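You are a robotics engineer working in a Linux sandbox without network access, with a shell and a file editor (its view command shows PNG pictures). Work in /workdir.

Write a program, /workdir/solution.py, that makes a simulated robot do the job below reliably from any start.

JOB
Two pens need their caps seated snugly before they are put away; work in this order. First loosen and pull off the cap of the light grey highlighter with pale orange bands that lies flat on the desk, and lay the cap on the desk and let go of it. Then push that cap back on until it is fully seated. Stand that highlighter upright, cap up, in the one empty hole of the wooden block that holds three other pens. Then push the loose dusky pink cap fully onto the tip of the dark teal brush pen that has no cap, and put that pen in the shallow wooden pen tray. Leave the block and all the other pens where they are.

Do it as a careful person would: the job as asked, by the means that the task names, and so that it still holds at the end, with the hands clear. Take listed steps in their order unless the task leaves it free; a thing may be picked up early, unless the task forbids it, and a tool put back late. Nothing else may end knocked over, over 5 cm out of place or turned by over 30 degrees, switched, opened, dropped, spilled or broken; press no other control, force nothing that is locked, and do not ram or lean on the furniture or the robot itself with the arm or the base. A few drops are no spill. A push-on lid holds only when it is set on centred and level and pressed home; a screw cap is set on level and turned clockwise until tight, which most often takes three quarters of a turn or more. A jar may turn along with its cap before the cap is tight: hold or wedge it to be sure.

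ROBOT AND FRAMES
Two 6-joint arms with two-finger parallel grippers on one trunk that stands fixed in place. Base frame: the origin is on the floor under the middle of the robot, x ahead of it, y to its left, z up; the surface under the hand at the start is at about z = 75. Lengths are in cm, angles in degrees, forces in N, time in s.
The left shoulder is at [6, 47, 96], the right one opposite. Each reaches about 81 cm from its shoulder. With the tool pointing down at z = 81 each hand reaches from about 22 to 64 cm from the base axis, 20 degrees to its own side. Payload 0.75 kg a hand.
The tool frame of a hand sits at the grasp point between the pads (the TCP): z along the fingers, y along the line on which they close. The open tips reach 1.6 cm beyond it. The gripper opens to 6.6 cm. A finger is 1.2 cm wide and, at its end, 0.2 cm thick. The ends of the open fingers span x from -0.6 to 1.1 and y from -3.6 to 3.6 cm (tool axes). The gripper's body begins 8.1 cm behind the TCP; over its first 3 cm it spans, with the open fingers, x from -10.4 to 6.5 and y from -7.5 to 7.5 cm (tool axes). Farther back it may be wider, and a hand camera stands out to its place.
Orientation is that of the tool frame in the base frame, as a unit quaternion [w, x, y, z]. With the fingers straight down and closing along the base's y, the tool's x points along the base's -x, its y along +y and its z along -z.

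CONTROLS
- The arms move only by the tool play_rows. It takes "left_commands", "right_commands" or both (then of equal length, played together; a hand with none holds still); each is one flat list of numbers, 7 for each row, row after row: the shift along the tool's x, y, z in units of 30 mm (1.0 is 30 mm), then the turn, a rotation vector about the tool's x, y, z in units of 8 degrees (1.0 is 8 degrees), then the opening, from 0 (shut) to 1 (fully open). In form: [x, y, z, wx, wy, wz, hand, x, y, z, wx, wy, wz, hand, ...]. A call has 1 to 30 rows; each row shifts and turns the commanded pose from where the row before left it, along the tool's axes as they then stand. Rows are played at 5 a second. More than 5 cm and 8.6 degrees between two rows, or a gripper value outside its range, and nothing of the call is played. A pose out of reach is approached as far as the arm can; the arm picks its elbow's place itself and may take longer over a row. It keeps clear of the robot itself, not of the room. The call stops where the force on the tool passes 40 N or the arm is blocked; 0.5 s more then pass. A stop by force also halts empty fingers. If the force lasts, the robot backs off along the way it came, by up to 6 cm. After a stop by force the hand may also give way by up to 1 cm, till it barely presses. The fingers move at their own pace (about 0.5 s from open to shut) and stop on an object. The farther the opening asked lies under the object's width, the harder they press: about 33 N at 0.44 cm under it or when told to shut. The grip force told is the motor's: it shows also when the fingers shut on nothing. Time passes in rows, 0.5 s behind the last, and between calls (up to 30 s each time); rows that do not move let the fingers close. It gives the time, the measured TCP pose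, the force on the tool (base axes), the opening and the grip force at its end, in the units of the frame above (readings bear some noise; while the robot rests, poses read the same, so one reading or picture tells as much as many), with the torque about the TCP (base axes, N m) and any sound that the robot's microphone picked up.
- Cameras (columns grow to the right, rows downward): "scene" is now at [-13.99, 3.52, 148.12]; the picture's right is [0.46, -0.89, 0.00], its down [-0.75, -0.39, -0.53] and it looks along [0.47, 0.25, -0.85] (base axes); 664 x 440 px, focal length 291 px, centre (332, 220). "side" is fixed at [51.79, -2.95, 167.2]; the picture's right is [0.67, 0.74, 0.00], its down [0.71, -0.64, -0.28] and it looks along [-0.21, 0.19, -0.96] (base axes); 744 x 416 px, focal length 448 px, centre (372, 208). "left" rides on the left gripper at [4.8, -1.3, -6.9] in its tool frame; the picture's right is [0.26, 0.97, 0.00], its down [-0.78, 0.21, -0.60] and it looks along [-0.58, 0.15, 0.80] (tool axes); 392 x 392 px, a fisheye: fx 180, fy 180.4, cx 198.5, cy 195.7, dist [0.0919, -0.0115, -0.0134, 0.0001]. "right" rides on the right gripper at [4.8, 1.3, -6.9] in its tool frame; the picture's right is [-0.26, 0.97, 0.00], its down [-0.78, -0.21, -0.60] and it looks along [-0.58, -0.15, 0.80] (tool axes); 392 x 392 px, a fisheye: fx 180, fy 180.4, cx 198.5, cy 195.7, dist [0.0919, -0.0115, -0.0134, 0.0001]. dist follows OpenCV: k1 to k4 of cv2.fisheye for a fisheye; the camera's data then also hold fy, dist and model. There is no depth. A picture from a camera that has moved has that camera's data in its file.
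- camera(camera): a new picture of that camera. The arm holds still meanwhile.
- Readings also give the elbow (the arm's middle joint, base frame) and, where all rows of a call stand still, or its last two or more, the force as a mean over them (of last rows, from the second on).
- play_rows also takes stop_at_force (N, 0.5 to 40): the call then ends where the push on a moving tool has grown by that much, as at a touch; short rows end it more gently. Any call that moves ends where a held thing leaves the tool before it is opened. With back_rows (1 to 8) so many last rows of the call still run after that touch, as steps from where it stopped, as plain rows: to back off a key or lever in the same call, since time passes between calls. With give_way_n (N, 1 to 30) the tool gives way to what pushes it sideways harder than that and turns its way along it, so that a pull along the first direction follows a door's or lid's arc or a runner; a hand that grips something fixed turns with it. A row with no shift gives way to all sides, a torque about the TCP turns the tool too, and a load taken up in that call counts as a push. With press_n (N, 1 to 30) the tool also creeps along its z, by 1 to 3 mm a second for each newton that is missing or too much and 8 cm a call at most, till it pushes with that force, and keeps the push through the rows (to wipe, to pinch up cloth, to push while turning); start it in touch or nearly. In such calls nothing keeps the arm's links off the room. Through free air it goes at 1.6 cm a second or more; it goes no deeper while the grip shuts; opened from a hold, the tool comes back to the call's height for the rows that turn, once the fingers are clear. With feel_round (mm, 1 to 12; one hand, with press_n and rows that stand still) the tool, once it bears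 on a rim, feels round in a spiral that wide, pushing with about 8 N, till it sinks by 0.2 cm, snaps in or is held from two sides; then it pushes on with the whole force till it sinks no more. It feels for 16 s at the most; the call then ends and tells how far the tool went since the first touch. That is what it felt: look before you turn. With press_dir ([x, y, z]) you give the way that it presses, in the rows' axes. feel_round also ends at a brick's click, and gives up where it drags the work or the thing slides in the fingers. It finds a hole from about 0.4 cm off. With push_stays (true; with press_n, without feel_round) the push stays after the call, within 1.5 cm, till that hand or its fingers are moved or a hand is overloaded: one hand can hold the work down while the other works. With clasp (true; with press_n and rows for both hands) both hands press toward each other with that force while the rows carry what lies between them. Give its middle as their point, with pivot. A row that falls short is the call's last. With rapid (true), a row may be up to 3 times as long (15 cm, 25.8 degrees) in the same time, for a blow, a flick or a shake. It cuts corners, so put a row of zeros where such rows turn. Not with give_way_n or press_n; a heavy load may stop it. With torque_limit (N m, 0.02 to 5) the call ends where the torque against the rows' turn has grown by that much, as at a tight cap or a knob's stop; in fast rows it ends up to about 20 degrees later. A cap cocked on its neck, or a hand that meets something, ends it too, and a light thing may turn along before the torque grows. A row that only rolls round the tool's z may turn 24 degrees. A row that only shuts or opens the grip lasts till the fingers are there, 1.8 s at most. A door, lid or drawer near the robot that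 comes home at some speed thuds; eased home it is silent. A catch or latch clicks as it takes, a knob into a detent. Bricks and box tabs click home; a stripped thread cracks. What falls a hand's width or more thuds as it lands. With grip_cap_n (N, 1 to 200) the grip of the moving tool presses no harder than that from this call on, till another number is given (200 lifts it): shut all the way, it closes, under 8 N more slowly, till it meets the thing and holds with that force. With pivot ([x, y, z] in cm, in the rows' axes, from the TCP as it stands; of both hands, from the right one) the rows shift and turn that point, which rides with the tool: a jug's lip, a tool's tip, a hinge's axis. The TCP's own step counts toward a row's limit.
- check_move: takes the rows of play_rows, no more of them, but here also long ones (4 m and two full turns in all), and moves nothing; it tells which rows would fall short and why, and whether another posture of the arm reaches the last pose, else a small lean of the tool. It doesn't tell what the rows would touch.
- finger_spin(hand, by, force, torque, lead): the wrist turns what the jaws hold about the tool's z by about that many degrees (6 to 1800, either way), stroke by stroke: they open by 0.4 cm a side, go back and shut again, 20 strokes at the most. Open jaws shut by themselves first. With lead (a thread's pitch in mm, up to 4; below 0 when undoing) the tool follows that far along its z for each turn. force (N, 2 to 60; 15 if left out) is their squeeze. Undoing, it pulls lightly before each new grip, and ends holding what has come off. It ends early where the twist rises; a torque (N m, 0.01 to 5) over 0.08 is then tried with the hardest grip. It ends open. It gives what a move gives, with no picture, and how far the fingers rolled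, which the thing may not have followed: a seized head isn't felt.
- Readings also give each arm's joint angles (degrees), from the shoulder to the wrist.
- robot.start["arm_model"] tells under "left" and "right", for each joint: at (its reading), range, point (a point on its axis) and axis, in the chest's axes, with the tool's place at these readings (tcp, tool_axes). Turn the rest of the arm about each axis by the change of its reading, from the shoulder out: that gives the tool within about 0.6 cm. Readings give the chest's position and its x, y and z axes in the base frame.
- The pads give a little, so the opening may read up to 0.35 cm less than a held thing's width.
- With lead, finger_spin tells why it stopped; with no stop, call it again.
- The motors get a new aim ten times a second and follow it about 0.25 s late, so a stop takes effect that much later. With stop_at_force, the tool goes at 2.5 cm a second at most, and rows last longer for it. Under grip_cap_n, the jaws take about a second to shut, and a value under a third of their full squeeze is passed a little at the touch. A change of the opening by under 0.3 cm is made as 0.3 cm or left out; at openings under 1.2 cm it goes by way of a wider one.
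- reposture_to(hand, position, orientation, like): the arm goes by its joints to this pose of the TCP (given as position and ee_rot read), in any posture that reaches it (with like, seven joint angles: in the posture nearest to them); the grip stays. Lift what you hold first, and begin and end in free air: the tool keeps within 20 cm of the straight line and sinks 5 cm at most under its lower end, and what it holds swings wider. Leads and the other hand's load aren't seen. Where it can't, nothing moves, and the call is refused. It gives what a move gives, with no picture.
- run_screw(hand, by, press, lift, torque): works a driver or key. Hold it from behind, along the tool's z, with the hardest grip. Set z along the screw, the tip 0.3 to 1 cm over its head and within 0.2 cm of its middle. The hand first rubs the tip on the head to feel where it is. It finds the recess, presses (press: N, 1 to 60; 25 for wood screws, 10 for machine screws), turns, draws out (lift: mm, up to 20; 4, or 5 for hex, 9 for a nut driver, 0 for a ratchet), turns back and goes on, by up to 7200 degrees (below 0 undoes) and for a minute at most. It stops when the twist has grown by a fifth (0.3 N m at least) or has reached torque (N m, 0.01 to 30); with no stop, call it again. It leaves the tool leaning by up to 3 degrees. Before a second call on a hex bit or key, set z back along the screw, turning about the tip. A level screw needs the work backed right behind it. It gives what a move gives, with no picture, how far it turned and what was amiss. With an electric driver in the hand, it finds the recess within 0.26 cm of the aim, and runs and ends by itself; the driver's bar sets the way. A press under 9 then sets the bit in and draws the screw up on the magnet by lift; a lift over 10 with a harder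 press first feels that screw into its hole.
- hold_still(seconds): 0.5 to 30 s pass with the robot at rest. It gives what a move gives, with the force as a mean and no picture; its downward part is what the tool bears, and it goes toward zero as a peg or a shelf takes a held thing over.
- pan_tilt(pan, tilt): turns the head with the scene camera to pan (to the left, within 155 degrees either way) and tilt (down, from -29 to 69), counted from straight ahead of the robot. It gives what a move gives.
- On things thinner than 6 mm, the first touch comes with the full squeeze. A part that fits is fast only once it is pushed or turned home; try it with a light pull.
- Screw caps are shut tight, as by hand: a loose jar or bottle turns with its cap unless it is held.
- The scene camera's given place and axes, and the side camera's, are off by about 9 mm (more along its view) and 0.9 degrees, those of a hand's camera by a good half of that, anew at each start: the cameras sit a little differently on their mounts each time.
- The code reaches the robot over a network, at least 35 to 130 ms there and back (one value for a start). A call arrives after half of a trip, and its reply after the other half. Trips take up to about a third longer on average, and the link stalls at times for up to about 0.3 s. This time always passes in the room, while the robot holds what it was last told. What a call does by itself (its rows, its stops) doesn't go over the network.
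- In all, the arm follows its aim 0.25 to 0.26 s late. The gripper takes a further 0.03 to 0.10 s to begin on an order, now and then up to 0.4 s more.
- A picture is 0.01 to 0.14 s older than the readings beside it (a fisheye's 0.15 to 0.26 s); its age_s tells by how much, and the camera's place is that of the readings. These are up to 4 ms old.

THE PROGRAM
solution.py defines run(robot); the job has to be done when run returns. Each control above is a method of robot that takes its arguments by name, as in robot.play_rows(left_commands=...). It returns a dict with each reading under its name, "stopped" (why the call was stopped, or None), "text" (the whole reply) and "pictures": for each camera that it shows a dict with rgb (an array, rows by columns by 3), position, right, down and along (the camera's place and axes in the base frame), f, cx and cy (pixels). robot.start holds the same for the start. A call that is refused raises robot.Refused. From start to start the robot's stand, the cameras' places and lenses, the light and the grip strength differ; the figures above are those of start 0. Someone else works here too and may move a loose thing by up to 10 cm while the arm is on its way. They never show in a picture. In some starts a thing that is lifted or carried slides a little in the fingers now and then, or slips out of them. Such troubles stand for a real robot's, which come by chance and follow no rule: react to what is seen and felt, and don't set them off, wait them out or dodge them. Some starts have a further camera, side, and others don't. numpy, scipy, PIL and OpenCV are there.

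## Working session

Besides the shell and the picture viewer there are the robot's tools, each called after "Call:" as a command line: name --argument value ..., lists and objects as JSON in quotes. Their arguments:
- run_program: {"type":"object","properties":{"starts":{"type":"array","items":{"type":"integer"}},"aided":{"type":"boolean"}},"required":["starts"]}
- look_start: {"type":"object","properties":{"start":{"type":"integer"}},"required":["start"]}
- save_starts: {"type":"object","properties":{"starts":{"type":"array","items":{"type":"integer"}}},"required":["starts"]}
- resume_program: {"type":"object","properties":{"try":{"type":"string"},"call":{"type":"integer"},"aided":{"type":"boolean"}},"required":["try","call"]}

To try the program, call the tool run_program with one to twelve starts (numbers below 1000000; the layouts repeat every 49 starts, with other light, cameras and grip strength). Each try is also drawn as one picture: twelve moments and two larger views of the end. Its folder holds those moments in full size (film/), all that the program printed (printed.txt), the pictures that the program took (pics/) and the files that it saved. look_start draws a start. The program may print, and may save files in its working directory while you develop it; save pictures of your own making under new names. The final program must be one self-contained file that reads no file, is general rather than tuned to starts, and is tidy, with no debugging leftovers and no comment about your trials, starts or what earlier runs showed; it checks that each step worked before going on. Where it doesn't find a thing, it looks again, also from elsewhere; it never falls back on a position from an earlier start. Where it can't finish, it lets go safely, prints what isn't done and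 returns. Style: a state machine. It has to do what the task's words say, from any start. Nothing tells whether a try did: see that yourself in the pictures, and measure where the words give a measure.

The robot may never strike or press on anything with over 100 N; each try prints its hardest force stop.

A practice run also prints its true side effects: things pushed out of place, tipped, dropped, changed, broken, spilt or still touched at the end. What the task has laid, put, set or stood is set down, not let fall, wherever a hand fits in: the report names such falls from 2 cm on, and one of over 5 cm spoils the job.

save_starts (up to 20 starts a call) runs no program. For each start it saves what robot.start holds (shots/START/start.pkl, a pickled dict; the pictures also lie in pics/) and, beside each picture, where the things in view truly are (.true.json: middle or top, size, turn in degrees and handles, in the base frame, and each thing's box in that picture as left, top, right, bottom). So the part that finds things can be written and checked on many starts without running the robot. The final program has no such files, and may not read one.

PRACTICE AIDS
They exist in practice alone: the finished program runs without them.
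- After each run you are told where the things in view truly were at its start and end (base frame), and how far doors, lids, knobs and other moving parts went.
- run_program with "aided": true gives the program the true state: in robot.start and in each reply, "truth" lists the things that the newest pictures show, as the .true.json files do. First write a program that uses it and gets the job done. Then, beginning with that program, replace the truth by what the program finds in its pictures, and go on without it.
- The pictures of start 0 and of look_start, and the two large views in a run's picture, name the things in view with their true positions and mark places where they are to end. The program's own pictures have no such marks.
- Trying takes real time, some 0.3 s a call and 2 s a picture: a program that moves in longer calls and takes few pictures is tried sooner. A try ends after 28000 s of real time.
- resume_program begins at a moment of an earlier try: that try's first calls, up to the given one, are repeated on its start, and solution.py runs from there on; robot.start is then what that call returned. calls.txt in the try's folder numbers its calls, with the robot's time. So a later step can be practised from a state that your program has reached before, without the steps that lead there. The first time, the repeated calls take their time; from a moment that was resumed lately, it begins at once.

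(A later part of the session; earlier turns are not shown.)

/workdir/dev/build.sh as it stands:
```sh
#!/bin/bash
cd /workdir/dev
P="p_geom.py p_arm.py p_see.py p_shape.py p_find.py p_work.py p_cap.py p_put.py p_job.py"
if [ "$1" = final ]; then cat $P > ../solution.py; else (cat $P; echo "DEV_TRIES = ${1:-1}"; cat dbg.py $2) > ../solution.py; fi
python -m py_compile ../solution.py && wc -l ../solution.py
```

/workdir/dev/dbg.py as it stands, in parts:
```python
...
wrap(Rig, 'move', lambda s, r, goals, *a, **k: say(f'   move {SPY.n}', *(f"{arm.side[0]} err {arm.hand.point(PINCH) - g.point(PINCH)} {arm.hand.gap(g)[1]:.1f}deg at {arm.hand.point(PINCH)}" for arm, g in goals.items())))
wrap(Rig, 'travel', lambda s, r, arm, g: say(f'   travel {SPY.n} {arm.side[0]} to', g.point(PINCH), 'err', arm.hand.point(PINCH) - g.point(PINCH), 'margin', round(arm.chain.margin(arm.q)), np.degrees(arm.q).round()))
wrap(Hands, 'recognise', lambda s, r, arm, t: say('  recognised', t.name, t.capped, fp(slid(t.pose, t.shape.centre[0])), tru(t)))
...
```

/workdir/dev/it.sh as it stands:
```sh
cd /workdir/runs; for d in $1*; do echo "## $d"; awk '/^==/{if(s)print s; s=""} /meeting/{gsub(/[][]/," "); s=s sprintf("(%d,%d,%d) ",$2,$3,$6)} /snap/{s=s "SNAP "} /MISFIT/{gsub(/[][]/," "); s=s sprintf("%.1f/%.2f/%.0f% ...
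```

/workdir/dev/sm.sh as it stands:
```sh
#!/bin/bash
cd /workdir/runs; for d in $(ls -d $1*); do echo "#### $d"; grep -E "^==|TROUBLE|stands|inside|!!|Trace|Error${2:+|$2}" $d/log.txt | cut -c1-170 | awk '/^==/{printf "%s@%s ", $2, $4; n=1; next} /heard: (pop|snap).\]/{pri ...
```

Call:
run_program --starts '[14,23,26,27,28,29]' --aided true

```text
start 14: the program ran to its end; ended at 35 s after 9 calls; force stops 0; side effects: none; picture: runs/026_start14/film.png
truly, at the start (base frame, cm): apricot highlighter middle [54.2, -8.0, 75.6], turned -90.0 degrees; marker stand's hole top [52.0, -0.9, 75.4], turned -90.0 degrees; rose brush pen middle [54.1, 18.0, 75.5], turned -90.0 degrees; pen tray top [33.0, 21.0, 75.5], turned -90.0 degrees; black fineliner cap middle [51.9, 6.9, 87.2], turned 0.0 degrees; cocoa brush pen middle [32.6, 23.4, 76.0], turned -90.0 degrees; mist brush pen middle [32.7, 21.3, 76.0], turned -90.0 degrees; cocoa pen cap middle [40.1, 23.4, 76.1], turned -90.0 degrees; sky brush pen middle [32.5, 25.4, 76.0], turned -90.0 degrees; sepia fineliner cap middle [51.9, 4.3, 87.2], turned 0.0 degrees; mist pen cap middle [40.2, 21.3, 76.1], turned -90.0 degrees; sky pen cap middle [40.0, 25.4, 76.1], turned -90.0 degrees; brick brush pen middle [32.5, 19.3, 76.0], turned -90.0 degrees; brick pen cap middle [40.0, 19.3, 76.1], turned -90.0 degrees; plum brush pen middle [32.7, 27.5, 76.0], turned -90.0 degrees; plum pen cap middle [40.2, 27.5, 76.1], turned -90.0 degrees
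truly, at the end (base frame, cm): apricot highlighter middle [54.2, -8.0, 75.6], turned -90.0 degrees; marker stand's hole top [52.0, -0.9, 75.4], turned -90.0 degrees; rose brush pen middle [54.1, 18.0, 75.5], turned -90.0 degrees; pen tray top [33.0, 21.0, 75.5], turned -90.0 degrees; label printer's power key middle [56.6, -18.4, 78.8], slid to -0.0 (shut 0.0, open 0.2); apricot highlighter cap middle [59.8, -7.9, 75.6], turned -90.0 degrees; misspelt label middle [49.5, -19.0, 75.0], turned -66.0 degrees; print key middle [56.6, -23.2, 78.8], slid to -0.0 (shut 0.0, open 0.2); label printer middle [61.0, -21.0, 76.8], turned -90.0 degrees; blush highlighter cap middle [51.9, 1.7, 87.2], turned 0.0 degrees; blush highlighter middle [52.0, 1.7, 81.6], turned 0.0 degrees; cassette flap middle [64.0, -21.0, 78.5], turned to -0.0 degrees (shut 0.0, open 110.0); marker stand middle [52.0, 3.0, 77.9], turned -90.0 degrees; sepia fineliner cap middle [51.9, 4.3, 87.2], turned 0.0 degrees; sepia fineliner middle [52.0, 4.3, 81.6], turned 0.0 degrees; black fineliner cap middle [51.9, 6.9, 87.2], turned 0.0 degrees
truly, parts that move: print key slides from 0 (shut) to 2 (open) mm: -0 at the start, -0 to -0 on the way, -0 at the end; label printer's power key slides from 0 (shut) to 2 (open) mm: -0 at the start, -0 to -0 on the way, -0 at the end; cassette flap turns from 0 (shut) to 110 (open) degrees: -0 at the start, -0 to -0 on the way, -0 at the end
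18, in g
    r = f(self, *a, **k)
  File "solution.py", line 1754, in uncap
    self.hands.take(self.right, marker)
    ~~~~~~~~~~~~~~~^^^^^^^^^^^^^^^^^^^^
  File "solution.py", line 1251, in take
    if self.hover(thing, pick):
       ~~~~~~~~~~^^^^^^^^^^^^^
  File "solution.py", line 1191, in hover
    self.rig.travel(arm, goal, self.over(thing, pick, 0))
    ~~~~~~~~~~~~~~~^^^^^^^^^^^^^^^^^^^^^^^^^^^^^^^^^^^^^^
  File "solution.py", line 1919, in g
    if after: after(self, r, *a, **k)
              ~~~~~^^^^^^^^^^^^^^^^^^
TypeError: <lambda>() takes 4 positional arguments but 5 were given

start 23: the program ran to its end; ended at 33 s after 9 calls; force stops 0; side effects: none; picture: runs/026_start23/film.png
truly, at the start (base frame, cm): apricot highlighter middle [54.2, -8.0, 75.6], turned -90.0 degrees; marker stand's hole top [52.0, -0.9, 75.4], turned -90.0 degrees; rose brush pen middle [54.0, 18.0, 75.5], turned -90.0 degrees; pen tray top [33.0, 21.0, 75.5], turned -90.0 degrees; black fineliner cap middle [51.9, 6.9, 87.2], turned 0.0 degrees; sepia fineliner cap middle [51.9, 4.3, 87.2], turned 0.0 degrees; brick pen cap middle [40.0, 19.3, 76.1], turned -90.0 degrees; mist pen cap middle [40.2, 21.3, 76.1], turned -90.0 degrees; brick brush pen middle [32.5, 19.3, 76.0], turned -90.0 degrees; mist brush pen middle [32.7, 21.3, 76.0], turned -90.0 degrees; cocoa pen cap middle [40.1, 23.4, 76.1], turned -90.0 degrees; cocoa brush pen middle [32.6, 23.4, 76.0], turned -90.0 degrees; sky pen cap middle [40.0, 25.4, 76.1], turned -90.0 degrees; pen tray middle [33.0, 21.0, 75.8], turned -90.0 degrees; sky brush pen middle [32.5, 25.4, 76.0], turned -90.0 degrees; blush highlighter cap middle [51.9, 1.7, 87.2], turned 0.0 degrees
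truly, at the end (base frame, cm): apricot highlighter middle [54.2, -8.0, 75.6], turned -90.0 degrees; marker stand's hole top [52.0, -0.9, 75.4], turned -90.0 degrees; rose brush pen middle [54.0, 18.0, 75.5], turned -90.0 degrees; pen tray top [33.0, 21.0, 75.5], turned -90.0 degrees; label printer's power key middle [56.6, -18.4, 78.8], slid to -0.0 (shut 0.0, open 0.2); apricot highlighter cap middle [59.8, -7.9, 75.6], turned -90.0 degrees; misspelt label middle [49.5, -19.0, 75.0], turned -66.0 degrees; blush highlighter middle [52.0, 1.7, 81.6], turned 0.0 degrees; label printer middle [61.0, -21.0, 76.8], turned -90.0 degrees; print key middle [56.6, -23.2, 78.8], slid to -0.0 (shut 0.0, open 0.2); blush highlighter cap middle [51.9, 1.7, 87.2], turned 0.0 degrees; cassette flap middle [64.0, -21.0, 78.5], turned to -0.0 degrees (shut 0.0, open 110.0); marker stand middle [52.0, 3.0, 77.9], turned -90.0 degrees; sepia fineliner middle [52.0, 4.3, 81.6], turned 0.0 degrees; sepia fineliner cap middle [51.9, 4.3, 87.2], turned 0.0 degrees; black fineliner middle [52.0, 6.9, 81.6], turned 0.0 degrees
truly, parts that move: print key slides from 0 (shut) to 2 (open) mm: -0 at the start, -0 to -0 on the way, -0 at the end; label printer's power key slides from 0 (shut) to 2 (open) mm: -0 at the start, -0 to -0 on the way, -0 at the end; cassette flap turns from 0 (shut) to 110 (open) degrees: -0 at the start, -0 to -0 on the way, -0 at the end
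18, in g
    r = f(self, *a, **k)
  File "solution.py", line 1754, in uncap
    self.hands.take(self.right, marker)
    ~~~~~~~~~~~~~~~^^^^^^^^^^^^^^^^^^^^
  File "solution.py", line 1251, in take
    if self.hover(thing, pick):
       ~~~~~~~~~~^^^^^^^^^^^^^
  File "solution.py", line 1191, in hover
    self.rig.travel(arm, goal, self.over(thing, pick, 0))
    ~~~~~~~~~~~~~~~^^^^^^^^^^^^^^^^^^^^^^^^^^^^^^^^^^^^^^
  File "solution.py", line 1919, in g
    if after: after(self, r, *a, **k)
              ~~~~~^^^^^^^^^^^^^^^^^^
TypeError: <lambda>() takes 4 positional arguments but 5 were given

start 26: the program ran to its end; ended at 35 s after 9 calls; force stops 0; side effects: none; picture: runs/026_start26/film.png
truly, at the start (base frame, cm): apricot highlighter middle [54.2, -8.0, 75.6], turned -90.0 degrees; marker stand's hole top [52.0, -0.9, 75.4], turned -90.0 degrees; rose brush pen middle [54.0, 18.0, 75.5], turned -90.0 degrees; pen tray top [33.0, 21.0, 75.5], turned -90.0 degrees; black fineliner cap middle [51.9, 6.9, 87.2], turned 0.0 degrees; brick pen cap middle [40.0, 19.3, 76.1], turned -90.0 degrees; sepia fineliner cap middle [51.9, 4.3, 87.2], turned 0.0 degrees; mist pen cap middle [40.2, 21.3, 76.1], turned -90.0 degrees; cocoa pen cap middle [40.1, 23.4, 76.1], turned -90.0 degrees; brick brush pen middle [32.5, 19.3, 76.0], turned -90.0 degrees; mist brush pen middle [32.7, 21.3, 76.0], turned -90.0 degrees; sky pen cap middle [40.0, 25.4, 76.1], turned -90.0 degrees; cocoa brush pen middle [32.6, 23.4, 76.0], turned -90.0 degrees; pen tray middle [33.0, 21.0, 75.8], turned -90.0 degrees; sky brush pen middle [32.5, 25.4, 76.0], turned -90.0 degrees; plum pen cap middle [40.2, 27.5, 76.1], turned -90.0 degrees
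truly, at the end (base frame, cm): apricot highlighter middle [54.2, -8.0, 75.6], turned -90.0 degrees; marker stand's hole top [52.0, -0.9, 75.4], turned -90.0 degrees; rose brush pen middle [54.0, 18.0, 75.5], turned -90.0 degrees; pen tray top [33.0, 21.0, 75.5], turned -90.0 degrees; label printer's power key middle [56.6, -18.4, 78.8], slid to -0.0 (shut 0.0, open 0.2); apricot highlighter cap middle [59.8, -7.9, 75.6], turned -90.0 degrees; label printer middle [61.0, -21.0, 76.8], turned -90.0 degrees; blush highlighter cap middle [51.9, 1.7, 87.2], turned 0.0 degrees; print key middle [56.6, -23.2, 78.8], slid to -0.0 (shut 0.0, open 0.2); blush highlighter middle [52.0, 1.7, 81.6], turned 0.0 degrees; misspelt label middle [49.5, -19.0, 75.0], turned -66.0 degrees; cassette flap middle [64.0, -21.0, 78.5], turned to -0.0 degrees (shut 0.0, open 110.0); marker stand middle [52.0, 3.0, 77.9], turned -90.0 degrees; sepia fineliner cap middle [51.9, 4.3, 87.2], turned 0.0 degrees; sepia fineliner middle [52.0, 4.3, 81.6], turned 0.0 degrees; black fineliner cap middle [51.9, 6.9, 87.2], turned 0.0 degrees
truly, parts that move: print key slides from 0 (shut) to 2 (open) mm: -0 at the start, -0 to -0 on the way, -0 at the end; label printer's power key slides from 0 (shut) to 2 (open) mm: -0 at the start, -0 to -0 on the way, -0 at the end; cassette flap turns from 0 (shut) to 110 (open) degrees: -0 at the start, -0 to -0 on the way, -0 at the end
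18, in g
    r = f(self, *a, **k)
  File "solution.py", line 1754, in uncap
    self.hands.take(self.right, marker)
    ~~~~~~~~~~~~~~~^^^^^^^^^^^^^^^^^^^^
  File "solution.py", line 1251, in take
    if self.hover(thing, pick):
       ~~~~~~~~~~^^^^^^^^^^^^^
  File "solution.py", line 1191, in hover
    self.rig.travel(arm, goal, self.over(thing, pick, 0))
    ~~~~~~~~~~~~~~~^^^^^^^^^^^^^^^^^^^^^^^^^^^^^^^^^^^^^^
  File "solution.py", line 1919, in g
    if after: after(self, r, *a, **k)
              ~~~~~^^^^^^^^^^^^^^^^^^
TypeError: <lambda>() takes 4 positional arguments but 5 were given

start 27: the program ran to its end; ended at 34 s after 9 calls; force stops 0; side effects: none; picture: runs/026_start27/film.png
truly, at the start (base frame, cm): apricot highlighter middle [54.2, -13.0, 75.6], turned -90.0 degrees; marker stand's hole top [52.0, -5.9, 75.4], turned -90.0 degrees; rose brush pen middle [54.0, 13.0, 75.5], turned -90.0 degrees; pen tray top [33.0, 16.0, 75.5], turned -90.0 degrees; brick brush pen middle [32.5, 14.3, 76.0], turned -90.0 degrees; mist brush pen middle [32.7, 16.3, 76.0], turned -90.0 degrees; cocoa brush pen middle [32.6, 18.4, 76.0], turned -90.0 degrees; pen tray middle [33.0, 16.0, 75.8], turned -90.0 degrees; sky brush pen middle [32.5, 20.4, 76.0], turned -90.0 degrees; brick pen cap middle [40.0, 14.3, 76.1], turned -90.0 degrees; mist pen cap middle [40.2, 16.3, 76.1], turned -90.0 degrees; plum brush pen middle [32.7, 22.5, 76.0], turned -90.0 degrees; cocoa pen cap middle [40.1, 18.4, 76.1], turned -90.0 degrees; black fineliner cap middle [51.9, 1.9, 87.2], turned 0.0 degrees; sky pen cap middle [40.0, 20.4, 76.1], turned -90.0 degrees; coral brush pen middle [32.6, 24.5, 76.0], turned -90.0 degrees
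truly, at the end (base frame, cm): apricot highlighter middle [54.2, -13.0, 75.6], turned -90.0 degrees; marker stand's hole top [52.0, -5.9, 75.4], turned -90.0 degrees; rose brush pen middle [54.0, 13.0, 75.5], turned -90.0 degrees; pen tray top [33.0, 16.0, 75.5], turned -90.0 degrees; blush highlighter cap middle [51.9, -3.3, 87.2], turned 0.0 degrees; blush highlighter middle [52.0, -3.3, 81.6], turned 0.0 degrees; apricot highlighter cap middle [59.8, -12.9, 75.6], turned -90.0 degrees; sepia fineliner cap middle [51.9, -0.7, 87.2], turned 0.0 degrees; sepia fineliner middle [52.0, -0.7, 81.6], turned 0.0 degrees; label printer's power key middle [56.6, -23.4, 78.8], slid to -0.0 (shut 0.0, open 0.2); marker stand middle [52.0, -2.0, 77.9], turned -90.0 degrees; black fineliner cap middle [51.9, 1.9, 87.2], turned 0.0 degrees; black fineliner middle [52.0, 1.9, 81.6], turned 0.0 degrees; misspelt label middle [49.5, -24.0, 75.0], turned -66.0 degrees; label printer middle [61.0, -26.0, 76.8], turned -90.0 degrees; print key middle [56.6, -28.2, 78.8], slid to -0.0 (shut 0.0, open 0.2)
truly, parts that move: print key slides from 0 (shut) to 2 (open) mm: -0 at the start, -0 to -0 on the way, -0 at the end; cassette flap turns from 0 (shut) to 110 (open) degrees: -0 at the start, -0 to -0 on the way, -0 at the end; label printer's power key slides from 0 (shut) to 2 (open) mm: -0 at the start, -0 to -0 on the way, -0 at the end
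18, in g
    r = f(self, *a, **k)
  File "solution.py", line 1754, in uncap
    self.hands.take(self.right, marker)
    ~~~~~~~~~~~~~~~^^^^^^^^^^^^^^^^^^^^
  File "solution.py", line 1251, in take
    if self.hover(thing, pick):
       ~~~~~~~~~~^^^^^^^^^^^^^
  File "solution.py", line 1191, in hover
    self.rig.travel(arm, goal, self.over(thing, pick, 0))
    ~~~~~~~~~~~~~~~^^^^^^^^^^^^^^^^^^^^^^^^^^^^^^^^^^^^^^
  File "solution.py", line 1919, in g
    if after: after(self, r, *a, **k)
              ~~~~~^^^^^^^^^^^^^^^^^^
TypeError: <lambda>() takes 4 positional arguments but 5 were given

start 28: the program ran to its end; ended at 34 s after 9 calls; force stops 0; side effects: none; picture: runs/026_start28/film.png
truly, at the start (base frame, cm): apricot highlighter middle [54.2, -8.0, 75.6], turned -90.0 degrees; marker stand's hole top [52.0, -0.9, 75.4], turned -90.0 degrees; rose brush pen middle [54.1, 18.0, 75.5], turned -90.0 degrees; pen tray top [33.0, 21.0, 75.5], turned -90.0 degrees; black fineliner cap middle [51.9, 6.9, 87.2], turned 0.0 degrees; mist pen cap middle [40.2, 21.3, 76.1], turned -90.0 degrees; cocoa pen cap middle [40.1, 23.4, 76.1], turned -90.0 degrees; brick pen cap middle [40.0, 19.3, 76.1], turned -90.0 degrees; sky pen cap middle [40.0, 25.4, 76.1], turned -90.0 degrees; plum pen cap middle [40.2, 27.5, 76.1], turned -90.0 degrees; sepia fineliner cap middle [51.9, 4.3, 87.2], turned 0.0 degrees; mist brush pen middle [32.7, 21.3, 76.0], turned -90.0 degrees; cocoa brush pen middle [32.6, 23.4, 76.0], turned -90.0 degrees; coral pen cap middle [40.1, 29.5, 76.1], turned -90.0 degrees; brick brush pen middle [32.5, 19.3, 76.0], turned -90.0 degrees; pen tray middle [33.0, 21.0, 75.8], turned -90.0 degrees
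truly, at the end (base frame, cm): apricot highlighter middle [54.2, -8.0, 75.6], turned -90.0 degrees; marker stand's hole top [52.0, -0.9, 75.4], turned -90.0 degrees; rose brush pen middle [54.1, 18.0, 75.5], turned -90.0 degrees; pen tray top [33.0, 21.0, 75.5], turned -90.0 degrees; blush highlighter cap middle [51.9, 1.7, 87.2], turned 0.0 degrees; blush highlighter middle [52.0, 1.7, 81.6], turned 0.0 degrees; label printer's power key middle [56.6, -18.4, 78.8], slid to -0.0 (shut 0.0, open 0.2); apricot highlighter cap middle [59.8, -7.9, 75.6], turned -90.0 degrees; sepia fineliner cap middle [51.9, 4.3, 87.2], turned 0.0 degrees; sepia fineliner middle [52.0, 4.3, 81.6], turned 0.0 degrees; marker stand middle [52.0, 3.0, 77.9], turned -90.0 degrees; misspelt label middle [49.5, -19.0, 75.0], turned -66.0 degrees; black fineliner cap middle [51.9, 6.9, 87.2], turned 0.0 degrees; print key middle [56.6, -23.2, 78.8], slid to -0.0 (shut 0.0, open 0.2); black fineliner middle [52.0, 6.9, 81.6], turned 0.0 degrees; label printer middle [61.0, -21.0, 76.8], turned -90.0 degrees
truly, parts that move: print key slides from 0 (shut) to 2 (open) mm: -0 at the start, -0 to -0 on the way, -0 at the end; label printer's power key slides from 0 (shut) to 2 (open) mm: -0 at the start, -0 to -0 on the way, -0 at the end; cassette flap turns from 0 (shut) to 110 (open) degrees: -0 at the start, -0 to -0 on the way, -0 at the end
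18, in g
    r = f(self, *a, **k)
  File "solution.py", line 1754, in uncap
    self.hands.take(self.right, marker)
    ~~~~~~~~~~~~~~~^^^^^^^^^^^^^^^^^^^^
  File "solution.py", line 1251, in take
    if self.hover(thing, pick):
       ~~~~~~~~~~^^^^^^^^^^^^^
  File "solution.py", line 1191, in hover
    self.rig.travel(arm, goal, self.over(thing, pick, 0))
    ~~~~~~~~~~~~~~~^^^^^^^^^^^^^^^^^^^^^^^^^^^^^^^^^^^^^^
  File "solution.py", line 1919, in g
    if after: after(self, r, *a, **k)
              ~~~~~^^^^^^^^^^^^^^^^^^
TypeError: <lambda>() takes 4 positional arguments but 5 were given

start 29: the program ran to its end; ended at 34 s after 9 calls; force stops 0; side effects: none; picture: runs/026_start29/film.png
truly, at the start (base frame, cm): apricot highlighter middle [54.2, -8.0, 75.6], turned -90.0 degrees; marker stand's hole top [52.0, -0.9, 75.4], turned -90.0 degrees; rose brush pen middle [54.0, 18.0, 75.5], turned -90.0 degrees; pen tray top [33.0, 21.0, 75.5], turned -90.0 degrees; blush highlighter cap middle [51.9, 1.7, 87.2], turned 0.0 degrees; sepia fineliner cap middle [51.9, 4.3, 87.2], turned 0.0 degrees; cocoa brush pen middle [32.6, 23.4, 76.0], turned -90.0 degrees; mist brush pen middle [32.7, 21.3, 76.0], turned -90.0 degrees; sky brush pen middle [32.5, 25.4, 76.0], turned -90.0 degrees; cocoa pen cap middle [40.1, 23.4, 76.1], turned -90.0 degrees; sky pen cap middle [40.0, 25.4, 76.1], turned -90.0 degrees; plum brush pen middle [32.7, 27.5, 76.0], turned -90.0 degrees; black fineliner cap middle [51.9, 6.9, 87.2], turned 0.0 degrees; mist pen cap middle [40.2, 21.3, 76.1], turned -90.0 degrees; brick brush pen middle [32.5, 19.3, 76.0], turned -90.0 degrees; rose pen cap middle [35.6, 2.0, 75.6], turned -90.0 degrees
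truly, at the end (base frame, cm): apricot highlighter middle [54.2, -8.0, 75.6], turned -90.0 degrees; marker stand's hole top [52.0, -0.9, 75.4], turned -90.0 degrees; rose brush pen middle [54.0, 18.0, 75.5], turned -90.0 degrees; pen tray top [33.0, 21.0, 75.5], turned -90.0 degrees; label printer's power key middle [56.6, -18.4, 78.8], slid to -0.0 (shut 0.0, open 0.2); apricot highlighter cap middle [59.8, -7.9, 75.6], turned -90.0 degrees; blush highlighter cap middle [51.9, 1.7, 87.2], turned 0.0 degrees; blush highlighter middle [52.0, 1.7, 81.6], turned 0.0 degrees; sepia fineliner cap middle [51.9, 4.3, 87.2], turned 0.0 degrees; sepia fineliner middle [52.0, 4.3, 81.6], turned 0.0 degrees; marker stand middle [52.0, 3.0, 77.9], turned -90.0 degrees; misspelt label middle [49.5, -19.0, 75.0], turned -66.0 degrees; label printer middle [61.0, -21.0, 76.8], turned -90.0 degrees; print key middle [56.6, -23.2, 78.8], slid to -0.0 (shut 0.0, open 0.2); cassette flap middle [64.0, -21.0, 78.5], turned to -0.0 degrees (shut 0.0, open 110.0); black fineliner cap middle [51.9, 6.9, 87.2], turned 0.0 degrees
truly, parts that move: print key slides from 0 (shut) to 2 (open) mm: -0 at the start, -0 to -0 on the way, -0 at the end; label printer's power key slides from 0 (shut) to 2 (open) mm: -0 at the start, -0 to -0 on the way, -0 at the end; cassette flap turns from 0 (shut) to 110 (open) degrees: -0 at the start, -0 to -0 on the way, -0 at the end
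18, in g
    r = f(self, *a, **k)
  File "solution.py", line 1754, in uncap
    self.hands.take(self.right, marker)
    ~~~~~~~~~~~~~~~^^^^^^^^^^^^^^^^^^^^
  File "solution.py", line 1251, in take
    if self.hover(thing, pick):
       ~~~~~~~~~~^^^^^^^^^^^^^
  File "solution.py", line 1191, in hover
    self.rig.travel(arm, goal, self.over(thing, pick, 0))
    ~~~~~~~~~~~~~~~^^^^^^^^^^^^^^^^^^^^^^^^^^^^^^^^^^^^^^
  File "solution.py", line 1919, in g
    if after: after(self, r, *a, **k)
              ~~~~~^^^^^^^^^^^^^^^^^^
TypeError: <lambda>() takes 4 positional arguments but 5 were given
```

```bash
cd /workdir/dev; sed -i "s/wrap(Rig, 'travel', lambda s, r, arm, g:/wrap(Rig, 'travel', lambda s, r, arm, g, *o:/" dbg.py; ./build.sh 4
```

```text
1984 ../solution.py
```

Call:
run_program --starts '[14,23,26,27,28,30]' --aided true

```text
start 14: the program ran to its end; ended at 688 s after 330 calls; force stops 0; side effects: none; picture: runs/027_start14/film.png
truly, at the start (base frame, cm): apricot highlighter middle [54.2, -8.0, 75.6], turned -90.0 degrees; marker stand's hole top [52.0, -0.9, 75.4], turned -90.0 degrees; rose brush pen middle [54.1, 18.0, 75.5], turned -90.0 degrees; pen tray top [33.0, 21.0, 75.5], turned -90.0 degrees; black fineliner cap middle [51.9, 6.9, 87.2], turned 0.0 degrees; cocoa brush pen middle [32.6, 23.4, 76.0], turned -90.0 degrees; mist brush pen middle [32.7, 21.3, 76.0], turned -90.0 degrees; cocoa pen cap middle [40.1, 23.4, 76.1], turned -90.0 degrees; sky brush pen middle [32.5, 25.4, 76.0], turned -90.0 degrees; sepia fineliner cap middle [51.9, 4.3, 87.2], turned 0.0 degrees; mist pen cap middle [40.2, 21.3, 76.1], turned -90.0 degrees; sky pen cap middle [40.0, 25.4, 76.1], turned -90.0 degrees; brick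 brush pen middle [32.5, 19.3, 76.0], turned -90.0 degrees; brick pen cap middle [40.0, 19.3, 76.1], turned -90.0 degrees; plum brush pen middle [32.7, 27.5, 76.0], turned -90.0 degrees; plum pen cap middle [40.2, 27.5, 76.1], turned -90.0 degrees
truly, at the end (base frame, cm): apricot highlighter middle [51.7, -0.9, 81.6], turned -4.0 degrees; marker stand's hole top [51.7, -0.8, 75.4], turned -92.0 degrees; rose brush pen middle [33.6, 13.8, 76.1], turned -109.0 degrees; pen tray top [33.0, 21.0, 75.5], turned -90.0 degrees; moss brush pen middle [32.5, 31.6, 76.0], turned -90.0 degrees; coral brush pen middle [32.6, 29.5, 76.0], turned -90.0 degrees; moss pen cap middle [40.0, 31.6, 76.1], turned -90.0 degrees; plum brush pen middle [32.7, 27.5, 76.0], turned -90.0 degrees; coral pen cap middle [40.1, 29.5, 76.1], turned -90.0 degrees; sky brush pen middle [32.5, 25.4, 76.0], turned -90.0 degrees; plum pen cap middle [40.2, 27.5, 76.1], turned -90.0 degrees; cocoa brush pen middle [32.6, 23.4, 76.0], turned -90.0 degrees; sky pen cap middle [40.0, 25.4, 76.1], turned -90.0 degrees; mist brush pen middle [32.7, 21.3, 76.0], turned -90.0 degrees; cocoa pen cap middle [40.1, 23.4, 76.1], turned -90.0 degrees; eraser middle [25.0, -23.0, 75.6], turned -90.0 degrees
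truly, parts that move: print key slides from 0 (shut) to 2 (open) mm: -0 at the start, -0 to -0 on the way, -0 at the end; label printer's power key slides from 0 (shut) to 2 (open) mm: -0 at the start, -0 to -0 on the way, -0 at the end; cassette flap turns from 0 (shut) to 110 (open) degrees: -0 at the start, -0 to -0 on the way, -0 at the end

start 23: the program ran to its end; ended at 617 s after 306 calls; force stops 0; side effects: none; picture: runs/027_start23/film.png
truly, at the start (base frame, cm): apricot highlighter middle [54.2, -8.0, 75.6], turned -90.0 degrees; marker stand's hole top [52.0, -0.9, 75.4], turned -90.0 degrees; rose brush pen middle [54.0, 18.0, 75.5], turned -90.0 degrees; pen tray top [33.0, 21.0, 75.5], turned -90.0 degrees; black fineliner cap middle [51.9, 6.9, 87.2], turned 0.0 degrees; sepia fineliner cap middle [51.9, 4.3, 87.2], turned 0.0 degrees; brick pen cap middle [40.0, 19.3, 76.1], turned -90.0 degrees; mist pen cap middle [40.2, 21.3, 76.1], turned -90.0 degrees; brick brush pen middle [32.5, 19.3, 76.0], turned -90.0 degrees; mist brush pen middle [32.7, 21.3, 76.0], turned -90.0 degrees; cocoa pen cap middle [40.1, 23.4, 76.1], turned -90.0 degrees; cocoa brush pen middle [32.6, 23.4, 76.0], turned -90.0 degrees; sky pen cap middle [40.0, 25.4, 76.1], turned -90.0 degrees; pen tray middle [33.0, 21.0, 75.8], turned -90.0 degrees; sky brush pen middle [32.5, 25.4, 76.0], turned -90.0 degrees; blush highlighter cap middle [51.9, 1.7, 87.2], turned 0.0 degrees
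truly, at the end (base frame, cm): apricot highlighter middle [52.1, -1.0, 81.6], turned -100.0 degrees; marker stand's hole top [52.0, -0.9, 75.4], turned -90.0 degrees; rose brush pen middle [33.8, 13.6, 76.1], turned -110.0 degrees; pen tray top [33.0, 21.0, 75.5], turned -90.0 degrees; moss brush pen middle [32.5, 31.6, 76.0], turned -90.0 degrees; coral brush pen middle [32.6, 29.5, 76.0], turned -90.0 degrees; plum brush pen middle [32.7, 27.5, 76.0], turned -90.0 degrees; moss pen cap middle [40.0, 31.6, 76.1], turned -90.0 degrees; coral pen cap middle [40.1, 29.5, 76.1], turned -90.0 degrees; sky brush pen middle [32.5, 25.4, 76.0], turned -90.0 degrees; plum pen cap middle [40.2, 27.5, 76.1], turned -90.0 degrees; cocoa brush pen middle [32.6, 23.4, 76.0], turned -90.0 degrees; sky pen cap middle [40.0, 25.4, 76.1], turned -90.0 degrees; mist brush pen middle [32.7, 21.3, 76.0], turned -90.0 degrees; cocoa pen cap middle [40.1, 23.4, 76.1], turned -90.0 degrees; eraser middle [25.0, -23.0, 75.6], turned -90.0 degrees
truly, parts that move: print key slides from 0 (shut) to 2 (open) mm: -0 at the start, -0 to -0 on the way, -0 at the end; label printer's power key slides from 0 (shut) to 2 (open) mm: -0 at the start, -0 to -0 on the way, -0 at the end; cassette flap turns from 0 (shut) to 110 (open) degrees: -0 at the start, -0 to -0 on the way, -0 at the end

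start 26: the program ran to its end; ended at 662 s after 345 calls; force stops 0; side effects: none; picture: runs/027_start26/film.png
truly, at the start (base frame, cm): apricot highlighter middle [54.2, -8.0, 75.6], turned -90.0 degrees; marker stand's hole top [52.0, -0.9, 75.4], turned -90.0 degrees; rose brush pen middle [54.0, 18.0, 75.5], turned -90.0 degrees; pen tray top [33.0, 21.0, 75.5], turned -90.0 degrees; black fineliner cap middle [51.9, 6.9, 87.2], turned 0.0 degrees; brick pen cap middle [40.0, 19.3, 76.1], turned -90.0 degrees; sepia fineliner cap middle [51.9, 4.3, 87.2], turned 0.0 degrees; mist pen cap middle [40.2, 21.3, 76.1], turned -90.0 degrees; cocoa pen cap middle [40.1, 23.4, 76.1], turned -90.0 degrees; brick brush pen middle [32.5, 19.3, 76.0], turned -90.0 degrees; mist brush pen middle [32.7, 21.3, 76.0], turned -90.0 degrees; sky pen cap middle [40.0, 25.4, 76.1], turned -90.0 degrees; cocoa brush pen middle [32.6, 23.4, 76.0], turned -90.0 degrees; pen tray middle [33.0, 21.0, 75.8], turned -90.0 degrees; sky brush pen middle [32.5, 25.4, 76.0], turned -90.0 degrees; plum pen cap middle [40.2, 27.5, 76.1], turned -90.0 degrees
truly, at the end (base frame, cm): apricot highlighter middle [52.1, -0.8, 81.6], turned -43.0 degrees; marker stand's hole top [52.1, -0.8, 75.4], turned -90.0 degrees; rose brush pen middle [33.5, 14.0, 76.1], turned -72.0 degrees; pen tray top [33.0, 21.0, 75.5], turned -90.0 degrees; moss brush pen middle [32.5, 31.6, 76.0], turned -90.0 degrees; coral brush pen middle [32.6, 29.5, 76.0], turned -90.0 degrees; plum brush pen middle [32.7, 27.5, 76.0], turned -90.0 degrees; moss pen cap middle [40.0, 31.6, 76.1], turned -90.0 degrees; coral pen cap middle [40.1, 29.5, 76.1], turned -90.0 degrees; sky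 brush pen middle [32.5, 25.4, 76.0], turned -90.0 degrees; plum pen cap middle [40.2, 27.5, 76.1], turned -90.0 degrees; cocoa brush pen middle [32.6, 23.4, 76.0], turned -90.0 degrees; sky pen cap middle [40.0, 25.4, 76.1], turned -90.0 degrees; mist brush pen middle [32.7, 21.3, 76.0], turned -90.0 degrees; eraser middle [25.0, -23.0, 75.6], turned -90.0 degrees; cocoa pen cap middle [40.1, 23.4, 76.1], turned -90.0 degrees
truly, parts that move: print key slides from 0 (shut) to 2 (open) mm: -0 at the start, -0 to -0 on the way, -0 at the end; label printer's power key slides from 0 (shut) to 2 (open) mm: -0 at the start, -0 to -0 on the way, -0 at the end; cassette flap turns from 0 (shut) to 110 (open) degrees: -0 at the start, -0 to -0 on the way, -0 at the end

start 27: the program ran to its end; ended at 680 s after 325 calls; force stops 0; side effects: none; picture: runs/027_start27/film.png
truly, at the start (base frame, cm): apricot highlighter middle [54.2, -13.0, 75.6], turned -90.0 degrees; marker stand's hole top [52.0, -5.9, 75.4], turned -90.0 degrees; rose brush pen middle [54.0, 13.0, 75.5], turned -90.0 degrees; pen tray top [33.0, 16.0, 75.5], turned -90.0 degrees; brick brush pen middle [32.5, 14.3, 76.0], turned -90.0 degrees; mist brush pen middle [32.7, 16.3, 76.0], turned -90.0 degrees; cocoa brush pen middle [32.6, 18.4, 76.0], turned -90.0 degrees; pen tray middle [33.0, 16.0, 75.8], turned -90.0 degrees; sky brush pen middle [32.5, 20.4, 76.0], turned -90.0 degrees; brick pen cap middle [40.0, 14.3, 76.1], turned -90.0 degrees; mist pen cap middle [40.2, 16.3, 76.1], turned -90.0 degrees; plum brush pen middle [32.7, 22.5, 76.0], turned -90.0 degrees; cocoa pen cap middle [40.1, 18.4, 76.1], turned -90.0 degrees; black fineliner cap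 middle [51.9, 1.9, 87.2], turned 0.0 degrees; sky pen cap middle [40.0, 20.4, 76.1], turned -90.0 degrees; coral brush pen middle [32.6, 24.5, 76.0], turned -90.0 degrees
truly, at the end (base frame, cm): apricot highlighter middle [51.9, -5.8, 81.6], turned -9.0 degrees; marker stand's hole top [51.9, -5.9, 75.4], turned -91.0 degrees; rose brush pen middle [33.8, 8.6, 76.1], turned -70.0 degrees; pen tray top [33.0, 16.0, 75.5], turned -90.0 degrees; moss brush pen middle [32.5, 26.6, 76.0], turned -90.0 degrees; eraser middle [25.0, -28.0, 75.6], turned -90.0 degrees; coral brush pen middle [32.6, 24.5, 76.0], turned -90.0 degrees; moss pen cap middle [40.0, 26.6, 76.1], turned -90.0 degrees; plum brush pen middle [32.7, 22.5, 76.0], turned -90.0 degrees; coral pen cap middle [40.1, 24.5, 76.1], turned -90.0 degrees; sky brush pen middle [32.5, 20.4, 76.0], turned -90.0 degrees; plum pen cap middle [40.2, 22.5, 76.1], turned -90.0 degrees; bookmark ribbon middle [51.9, 36.1, 75.1], its own corners [[55.2, 36.6, 75.6], [55.0, 37.4, 75.6], [48.6, 35.6, 75.0], [48.9, 34.8, 75.0]], 100% lying open; cocoa brush pen middle [32.6, 18.4, 76.0], turned -90.0 degrees; sky pen cap middle [40.0, 20.4, 76.1], turned -90.0 degrees; cocoa pen cap middle [40.1, 18.4, 76.1], turned -90.0 degrees
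truly, parts that move: print key slides from 0 (shut) to 2 (open) mm: -0 at the start, -0 to -0 on the way, -0 at the end; cassette flap turns from 0 (shut) to 110 (open) degrees: -0 at the start, -0 to -0 on the way, -0 at the end; label printer's power key slides from 0 (shut) to 2 (open) mm: -0 at the start, -0 to -0 on the way, -0 at the end

start 28: the program ran to its end; ended at 669 s after 341 calls; force stops 0; side effects: none; picture: runs/027_start28/film.png
truly, at the start (base frame, cm): apricot highlighter middle [54.2, -8.0, 75.6], turned -90.0 degrees; marker stand's hole top [52.0, -0.9, 75.4], turned -90.0 degrees; rose brush pen middle [54.1, 18.0, 75.5], turned -90.0 degrees; pen tray top [33.0, 21.0, 75.5], turned -90.0 degrees; black fineliner cap middle [51.9, 6.9, 87.2], turned 0.0 degrees; mist pen cap middle [40.2, 21.3, 76.1], turned -90.0 degrees; cocoa pen cap middle [40.1, 23.4, 76.1], turned -90.0 degrees; brick pen cap middle [40.0, 19.3, 76.1], turned -90.0 degrees; sky pen cap middle [40.0, 25.4, 76.1], turned -90.0 degrees; plum pen cap middle [40.2, 27.5, 76.1], turned -90.0 degrees; sepia fineliner cap middle [51.9, 4.3, 87.2], turned 0.0 degrees; mist brush pen middle [32.7, 21.3, 76.0], turned -90.0 degrees; cocoa brush pen middle [32.6, 23.4, 76.0], turned -90.0 degrees; coral pen cap middle [40.1, 29.5, 76.1], turned -90.0 degrees; brick brush pen middle [32.5, 19.3, 76.0], turned -90.0 degrees; pen tray middle [33.0, 21.0, 75.8], turned -90.0 degrees
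truly, at the end (base frame, cm): apricot highlighter middle [52.2, -0.9, 81.6], turned -24.0 degrees; marker stand's hole top [52.1, -0.9, 75.4], turned -89.0 degrees; rose brush pen middle [33.7, 13.5, 76.1], turned -110.0 degrees; pen tray top [33.0, 21.0, 75.5], turned -90.0 degrees; moss brush pen middle [32.5, 31.6, 76.0], turned -90.0 degrees; coral brush pen middle [32.6, 29.5, 76.0], turned -90.0 degrees; moss pen cap middle [40.0, 31.6, 76.1], turned -90.0 degrees; plum brush pen middle [32.7, 27.5, 76.0], turned -90.0 degrees; coral pen cap middle [40.1, 29.5, 76.1], turned -90.0 degrees; sky brush pen middle [32.5, 25.4, 76.0], turned -90.0 degrees; plum pen cap middle [40.2, 27.5, 76.1], turned -90.0 degrees; cocoa brush pen middle [32.6, 23.4, 76.0], turned -90.0 degrees; sky pen cap middle [40.0, 25.4, 76.1], turned -90.0 degrees; eraser middle [25.0, -23.0, 75.6], turned -90.0 degrees; mist brush pen middle [32.7, 21.3, 76.0], turned -90.0 degrees; cocoa pen cap middle [40.1, 23.4, 76.1], turned -90.0 degrees
truly, parts that move: print key slides from 0 (shut) to 2 (open) mm: -0 at the start, -0 to -0 on the way, -0 at the end; label printer's power key slides from 0 (shut) to 2 (open) mm: -0 at the start, -0 to -0 on the way, -0 at the end; cassette flap turns from 0 (shut) to 110 (open) degrees: -0 at the start, -0 to -0 on the way, -0 at the end

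start 30: the program ran to its end; ended at 643 s after 308 calls; force stops 0; side effects: none; picture: runs/027_start30/film.png
truly, at the start (base frame, cm): apricot highlighter middle [54.2, -8.0, 75.6], turned -90.0 degrees; marker stand's hole top [52.0, -0.9, 75.4], turned -90.0 degrees; rose brush pen middle [54.1, 18.0, 75.5], turned -90.0 degrees; pen tray top [33.0, 21.0, 75.5], turned -90.0 degrees; sky pen cap middle [40.0, 25.4, 76.1], turned -90.0 degrees; cocoa pen cap middle [40.1, 23.4, 76.1], turned -90.0 degrees; plum pen cap middle [40.2, 27.5, 76.1], turned -90.0 degrees; black fineliner cap middle [51.9, 6.9, 87.2], turned 0.0 degrees; coral pen cap middle [40.1, 29.5, 76.1], turned -90.0 degrees; mist pen cap middle [40.2, 21.3, 76.1], turned -90.0 degrees; sky brush pen middle [32.5, 25.4, 76.0], turned -90.0 degrees; moss pen cap middle [40.0, 31.6, 76.1], turned -90.0 degrees; plum brush pen middle [32.7, 27.5, 76.0], turned -90.0 degrees; brick pen cap middle [40.0, 19.3, 76.1], turned -90.0 degrees; cocoa brush pen middle [32.6, 23.4, 76.0], turned -90.0 degrees; mist brush pen middle [32.7, 21.3, 76.0], turned -90.0 degrees
truly, at the end (base frame, cm): apricot highlighter middle [52.9, -0.8, 81.6], turned 13.0 degrees; marker stand's hole top [53.0, -0.8, 75.4], turned -84.0 degrees; rose brush pen middle [33.6, 13.9, 76.1], turned -71.0 degrees; pen tray top [33.0, 21.0, 75.5], turned -90.0 degrees; moss brush pen middle [32.5, 31.6, 76.0], turned -90.0 degrees; coral brush pen middle [32.6, 29.5, 76.0], turned -90.0 degrees; moss pen cap middle [40.0, 31.6, 76.1], turned -90.0 degrees; plum brush pen middle [32.7, 27.5, 76.0], turned -90.0 degrees; coral pen cap middle [40.1, 29.5, 76.1], turned -90.0 degrees; sky brush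 pen middle [32.5, 25.4, 76.0], turned -90.0 degrees; plum pen cap middle [40.2, 27.5, 76.1], turned -90.0 degrees; cocoa brush pen middle [32.6, 23.4, 76.0], turned -90.0 degrees; sky pen cap middle [40.0, 25.4, 76.1], turned -90.0 degrees; eraser middle [25.0, -23.0, 75.6], turned -90.0 degrees; mist brush pen middle [32.7, 21.3, 76.0], turned -90.0 degrees; cocoa pen cap middle [40.1, 23.4, 76.1], turned -90.0 degrees
truly, parts that move: print key slides from 0 (shut) to 2 (open) mm: -0 at the start, -0 to -0 on the way, -0 at the end; label printer's power key slides from 0 (shut) to 2 (open) mm: -0 at the start, -0 to -0 on the way, -0 at the end; cassette flap turns from 0 (shut) to 110 (open) degrees: -0 at the start, -0 to -0 on the way, -0 at the end
```

```bash
cd /workdir/dev; ./sm.sh 027 | grep -v -E "stands|inside"; ./it.sh 027 | cut -c1-600
```

```text
#### 027_start14
prepare@0 survey@4 uncap@6 pop' lay_cap@60 recap@79 snap stand@138 
clear@197 survey@200 cap_brush@202 snap put_in_tray@300 
  TROUBLE 301 the left arm cannot reach that far
clear@322 inspect@323 
clear@328 
#### 027_start23
prepare@0 survey@4 uncap@6 pop' lay_cap@57 recap@74 snap stand@128 
clear@196 survey@199 cap_brush@201 snap put_in_tray@278 
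  TROUBLE 279 the left arm cannot reach that far
clear@298 inspect@299 
clear@304 
#### 027_start26
prepare@0 survey@4 uncap@6 pop' lay_cap@58 recap@74 snap stand@161 
clear@222 survey@225 cap_brush@227 snap put_in_tray@316 
clear@337 inspect@338 
clear@343 
#### 027_start27
prepare@0 survey@4 uncap@6 pop' lay_cap@58 recap@76 snap stand@145 
clear@210 survey@214 cap_brush@216 snap put_in_tray@294 
clear@317 inspect@318 
clear@323 
#### 027_start28
prepare@0 survey@4 uncap@6 pop' lay_cap@56 recap@72 snap stand@169 
clear@232 survey@235 cap_brush@237 snap put_in_tray@313 
clear@333 inspect@334 
clear@339 
#### 027_start30
prepare@0 survey@4 uncap@6 pop' lay_cap@59 recap@75 snap stand@127 
clear@190 survey@194 cap_brush@196 snap put_in_tray@277 
  TROUBLE 278 the left arm cannot reach that far
clear@300 inspect@301 
clear@306 
## 027_start14
(36,-14,90) 4.8/0.86/1* 
(36,-14,90) 5.6/2.88/5* 2.7/0.32/1 3.0/0.16/1 3.1/0.05/0 2.2/0.07/2 0.8/0.09/2 0.2/0.01/1 SNAP 0.1/0.03/1 
h-0.5/19.72/90 h2.9/4.28/3 h0.8/0.11/1 h-1.2/0.17/1 h-2.9/0.18/2 h-5.0/0.19/1 
(36,-8,-110) 6.9/1.30/3* 4.6/0.16/4 4.7/0.22/0 4.6/0.05/0 2.9/0.11/4 3.2/0.22/1 3.8/0.08/1 2.9/0.15/0 3.1/0.09/1 1.8/0.15/0 0.5/0.04/0 SNAP -0.4/0.03/1 
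## 027_start23
(36,-14,90) 4.9/0.89/3* 
(36,-14,90) 6.5/1.22/3* 3.5/0.66/1 3.1/0.05/1 2.2/0.12/1 0.9/0.06/1 0.2/0.04/1 SNAP 0.1/0.06/1 
h-1.6/23.78/88 h4.0/2.45/5 h0.8/0.24/1 h0.9/0.14/2 h0.9/0.13/1 h1.0/0.07/0 h-1.4/0.02/1 h-3.4/0.05/0 h-5.3/0.07/1 
(36,-8,-100) 7.9/3.49/5* 4.6/0.44/1 4.5/0.06/0 3.0/0.09/1 1.8/0.12/0 0.6/0.04/1 SNAP -0.1/0.02/1 
## 027_start26
(36,-14,90) 4.8/0.58/3* 
(36,-14,90) 6.1/0.48/7* 3.6/0.60/1 3.1/0.08/1 2.1/0.08/1 2.0/0.17/2 2.3/0.23/1 2.7/0.12/0 2.8/0.23/0 3.0/0.23/1 3.1/0.04/0 2.1/0.15/0 2.1/0.04/0 0.9/0.07/1 0.3/0.02/1 SNAP 0.1/0.05/1 
h-0.6/22.17/89 h4.3/4.24/3 h0.8/0.05/1 h-1.1/0.15/1 h-3.1/0.13/1 h-5.1/0.12/1 
(36,-8,-110) 8.0/3.03/5* 4.9/0.18/4 4.6/0.18/3 4.7/0.15/0 4.5/0.22/1 4.5/0.04/0 3.0/0.04/2 1.7/0.12/0 0.2/0.05/0 SNAP -0.6/0.04/1 
## 027_start27
(36,-14,90) 4.2/0.50/3* 
(36,-14,90) 4.7/2.36/1* 3.5/0.59/1 3.0/0.13/0 3.1/0.19/0 3.0/0.06/0 2.2/0.15/1 2.2/0.07/0 0.8/0.10/0 0.2/0.06/0 SNAP 0.0/0.02/1 
h3.9/22.40/87 h2.3/3.29/5 h0.7/0.36/1 h0.9/0.28/0 h0.8/0.06/1 h-1.1/0.05/0 h-2.9/0.14/1 h-5.3/0.06/0 
(36,-8,-100) 6.6/1.35/4* 4.3/0.37/2 4.6/0.08/0 2.9/0.07/1 1.7/0.10/0 0.5/0.06/0 SNAP -0.0/0.03/2 
## 027_start28
(36,-14,90) 4.6/0.67/1* 
(36,-14,90) 3.7/3.11/2* 3.4/1.12/1 3.1/0.02/0 2.2/0.12/0 2.1/0.05/0 2.0/0.07/2 2.3/0.25/1 2.7/0.05/1 2.2/0.16/2 2.1/0.11/1 2.0/0.15/1 2.2/0.11/2 2.2/0.18/1 2.1/0.14/2 2.2/0.04/1 0.7/0.09/2 0.2/0.05/4 SNAP 0.1/0.02/5 
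h-0.7/20.24/90 h3.9/3.19/1 h0.8/0.15/1 h0.9/0.06/0 h-1.2/0.09/2 h-3.5/0.12/0 h-5.1/0.17/1 
(39,-8,-110) 5.0/3.15/1* 4.6/0.09/4 4.6/0.09/1 3.0/0.08/0 1.8/0.05/1 0.4/0.05/1 SNAP -0.3/0.02/1 
## 027_start30
(36,-14,90) 4.5/0.77/1* 
(36,-14,90) 2.9/3.79/4* 3.1/0.48/4 3.2/0.08/1 2.2/0.06/1 0.9/0.08/0 0.2/0.05/1 SNAP 0.0/0.01/0 
h-0.7/19.86/91 h4.8/1.83/2 h0.6/0.18/2 h1.0/0.09/0 h-1.0/0.30/2 h-3.2/0.38/1 h-5.2/0.12/2 
(36,-8,-110) 3.6/3.98/7* 4.5/0.49/7 4.5/0.20/1 4.6/0.09/0 3.0/0.11/0 1.4/0.02/0 0.0/0.03/0 SNAP -0.8/0.01/1 
```

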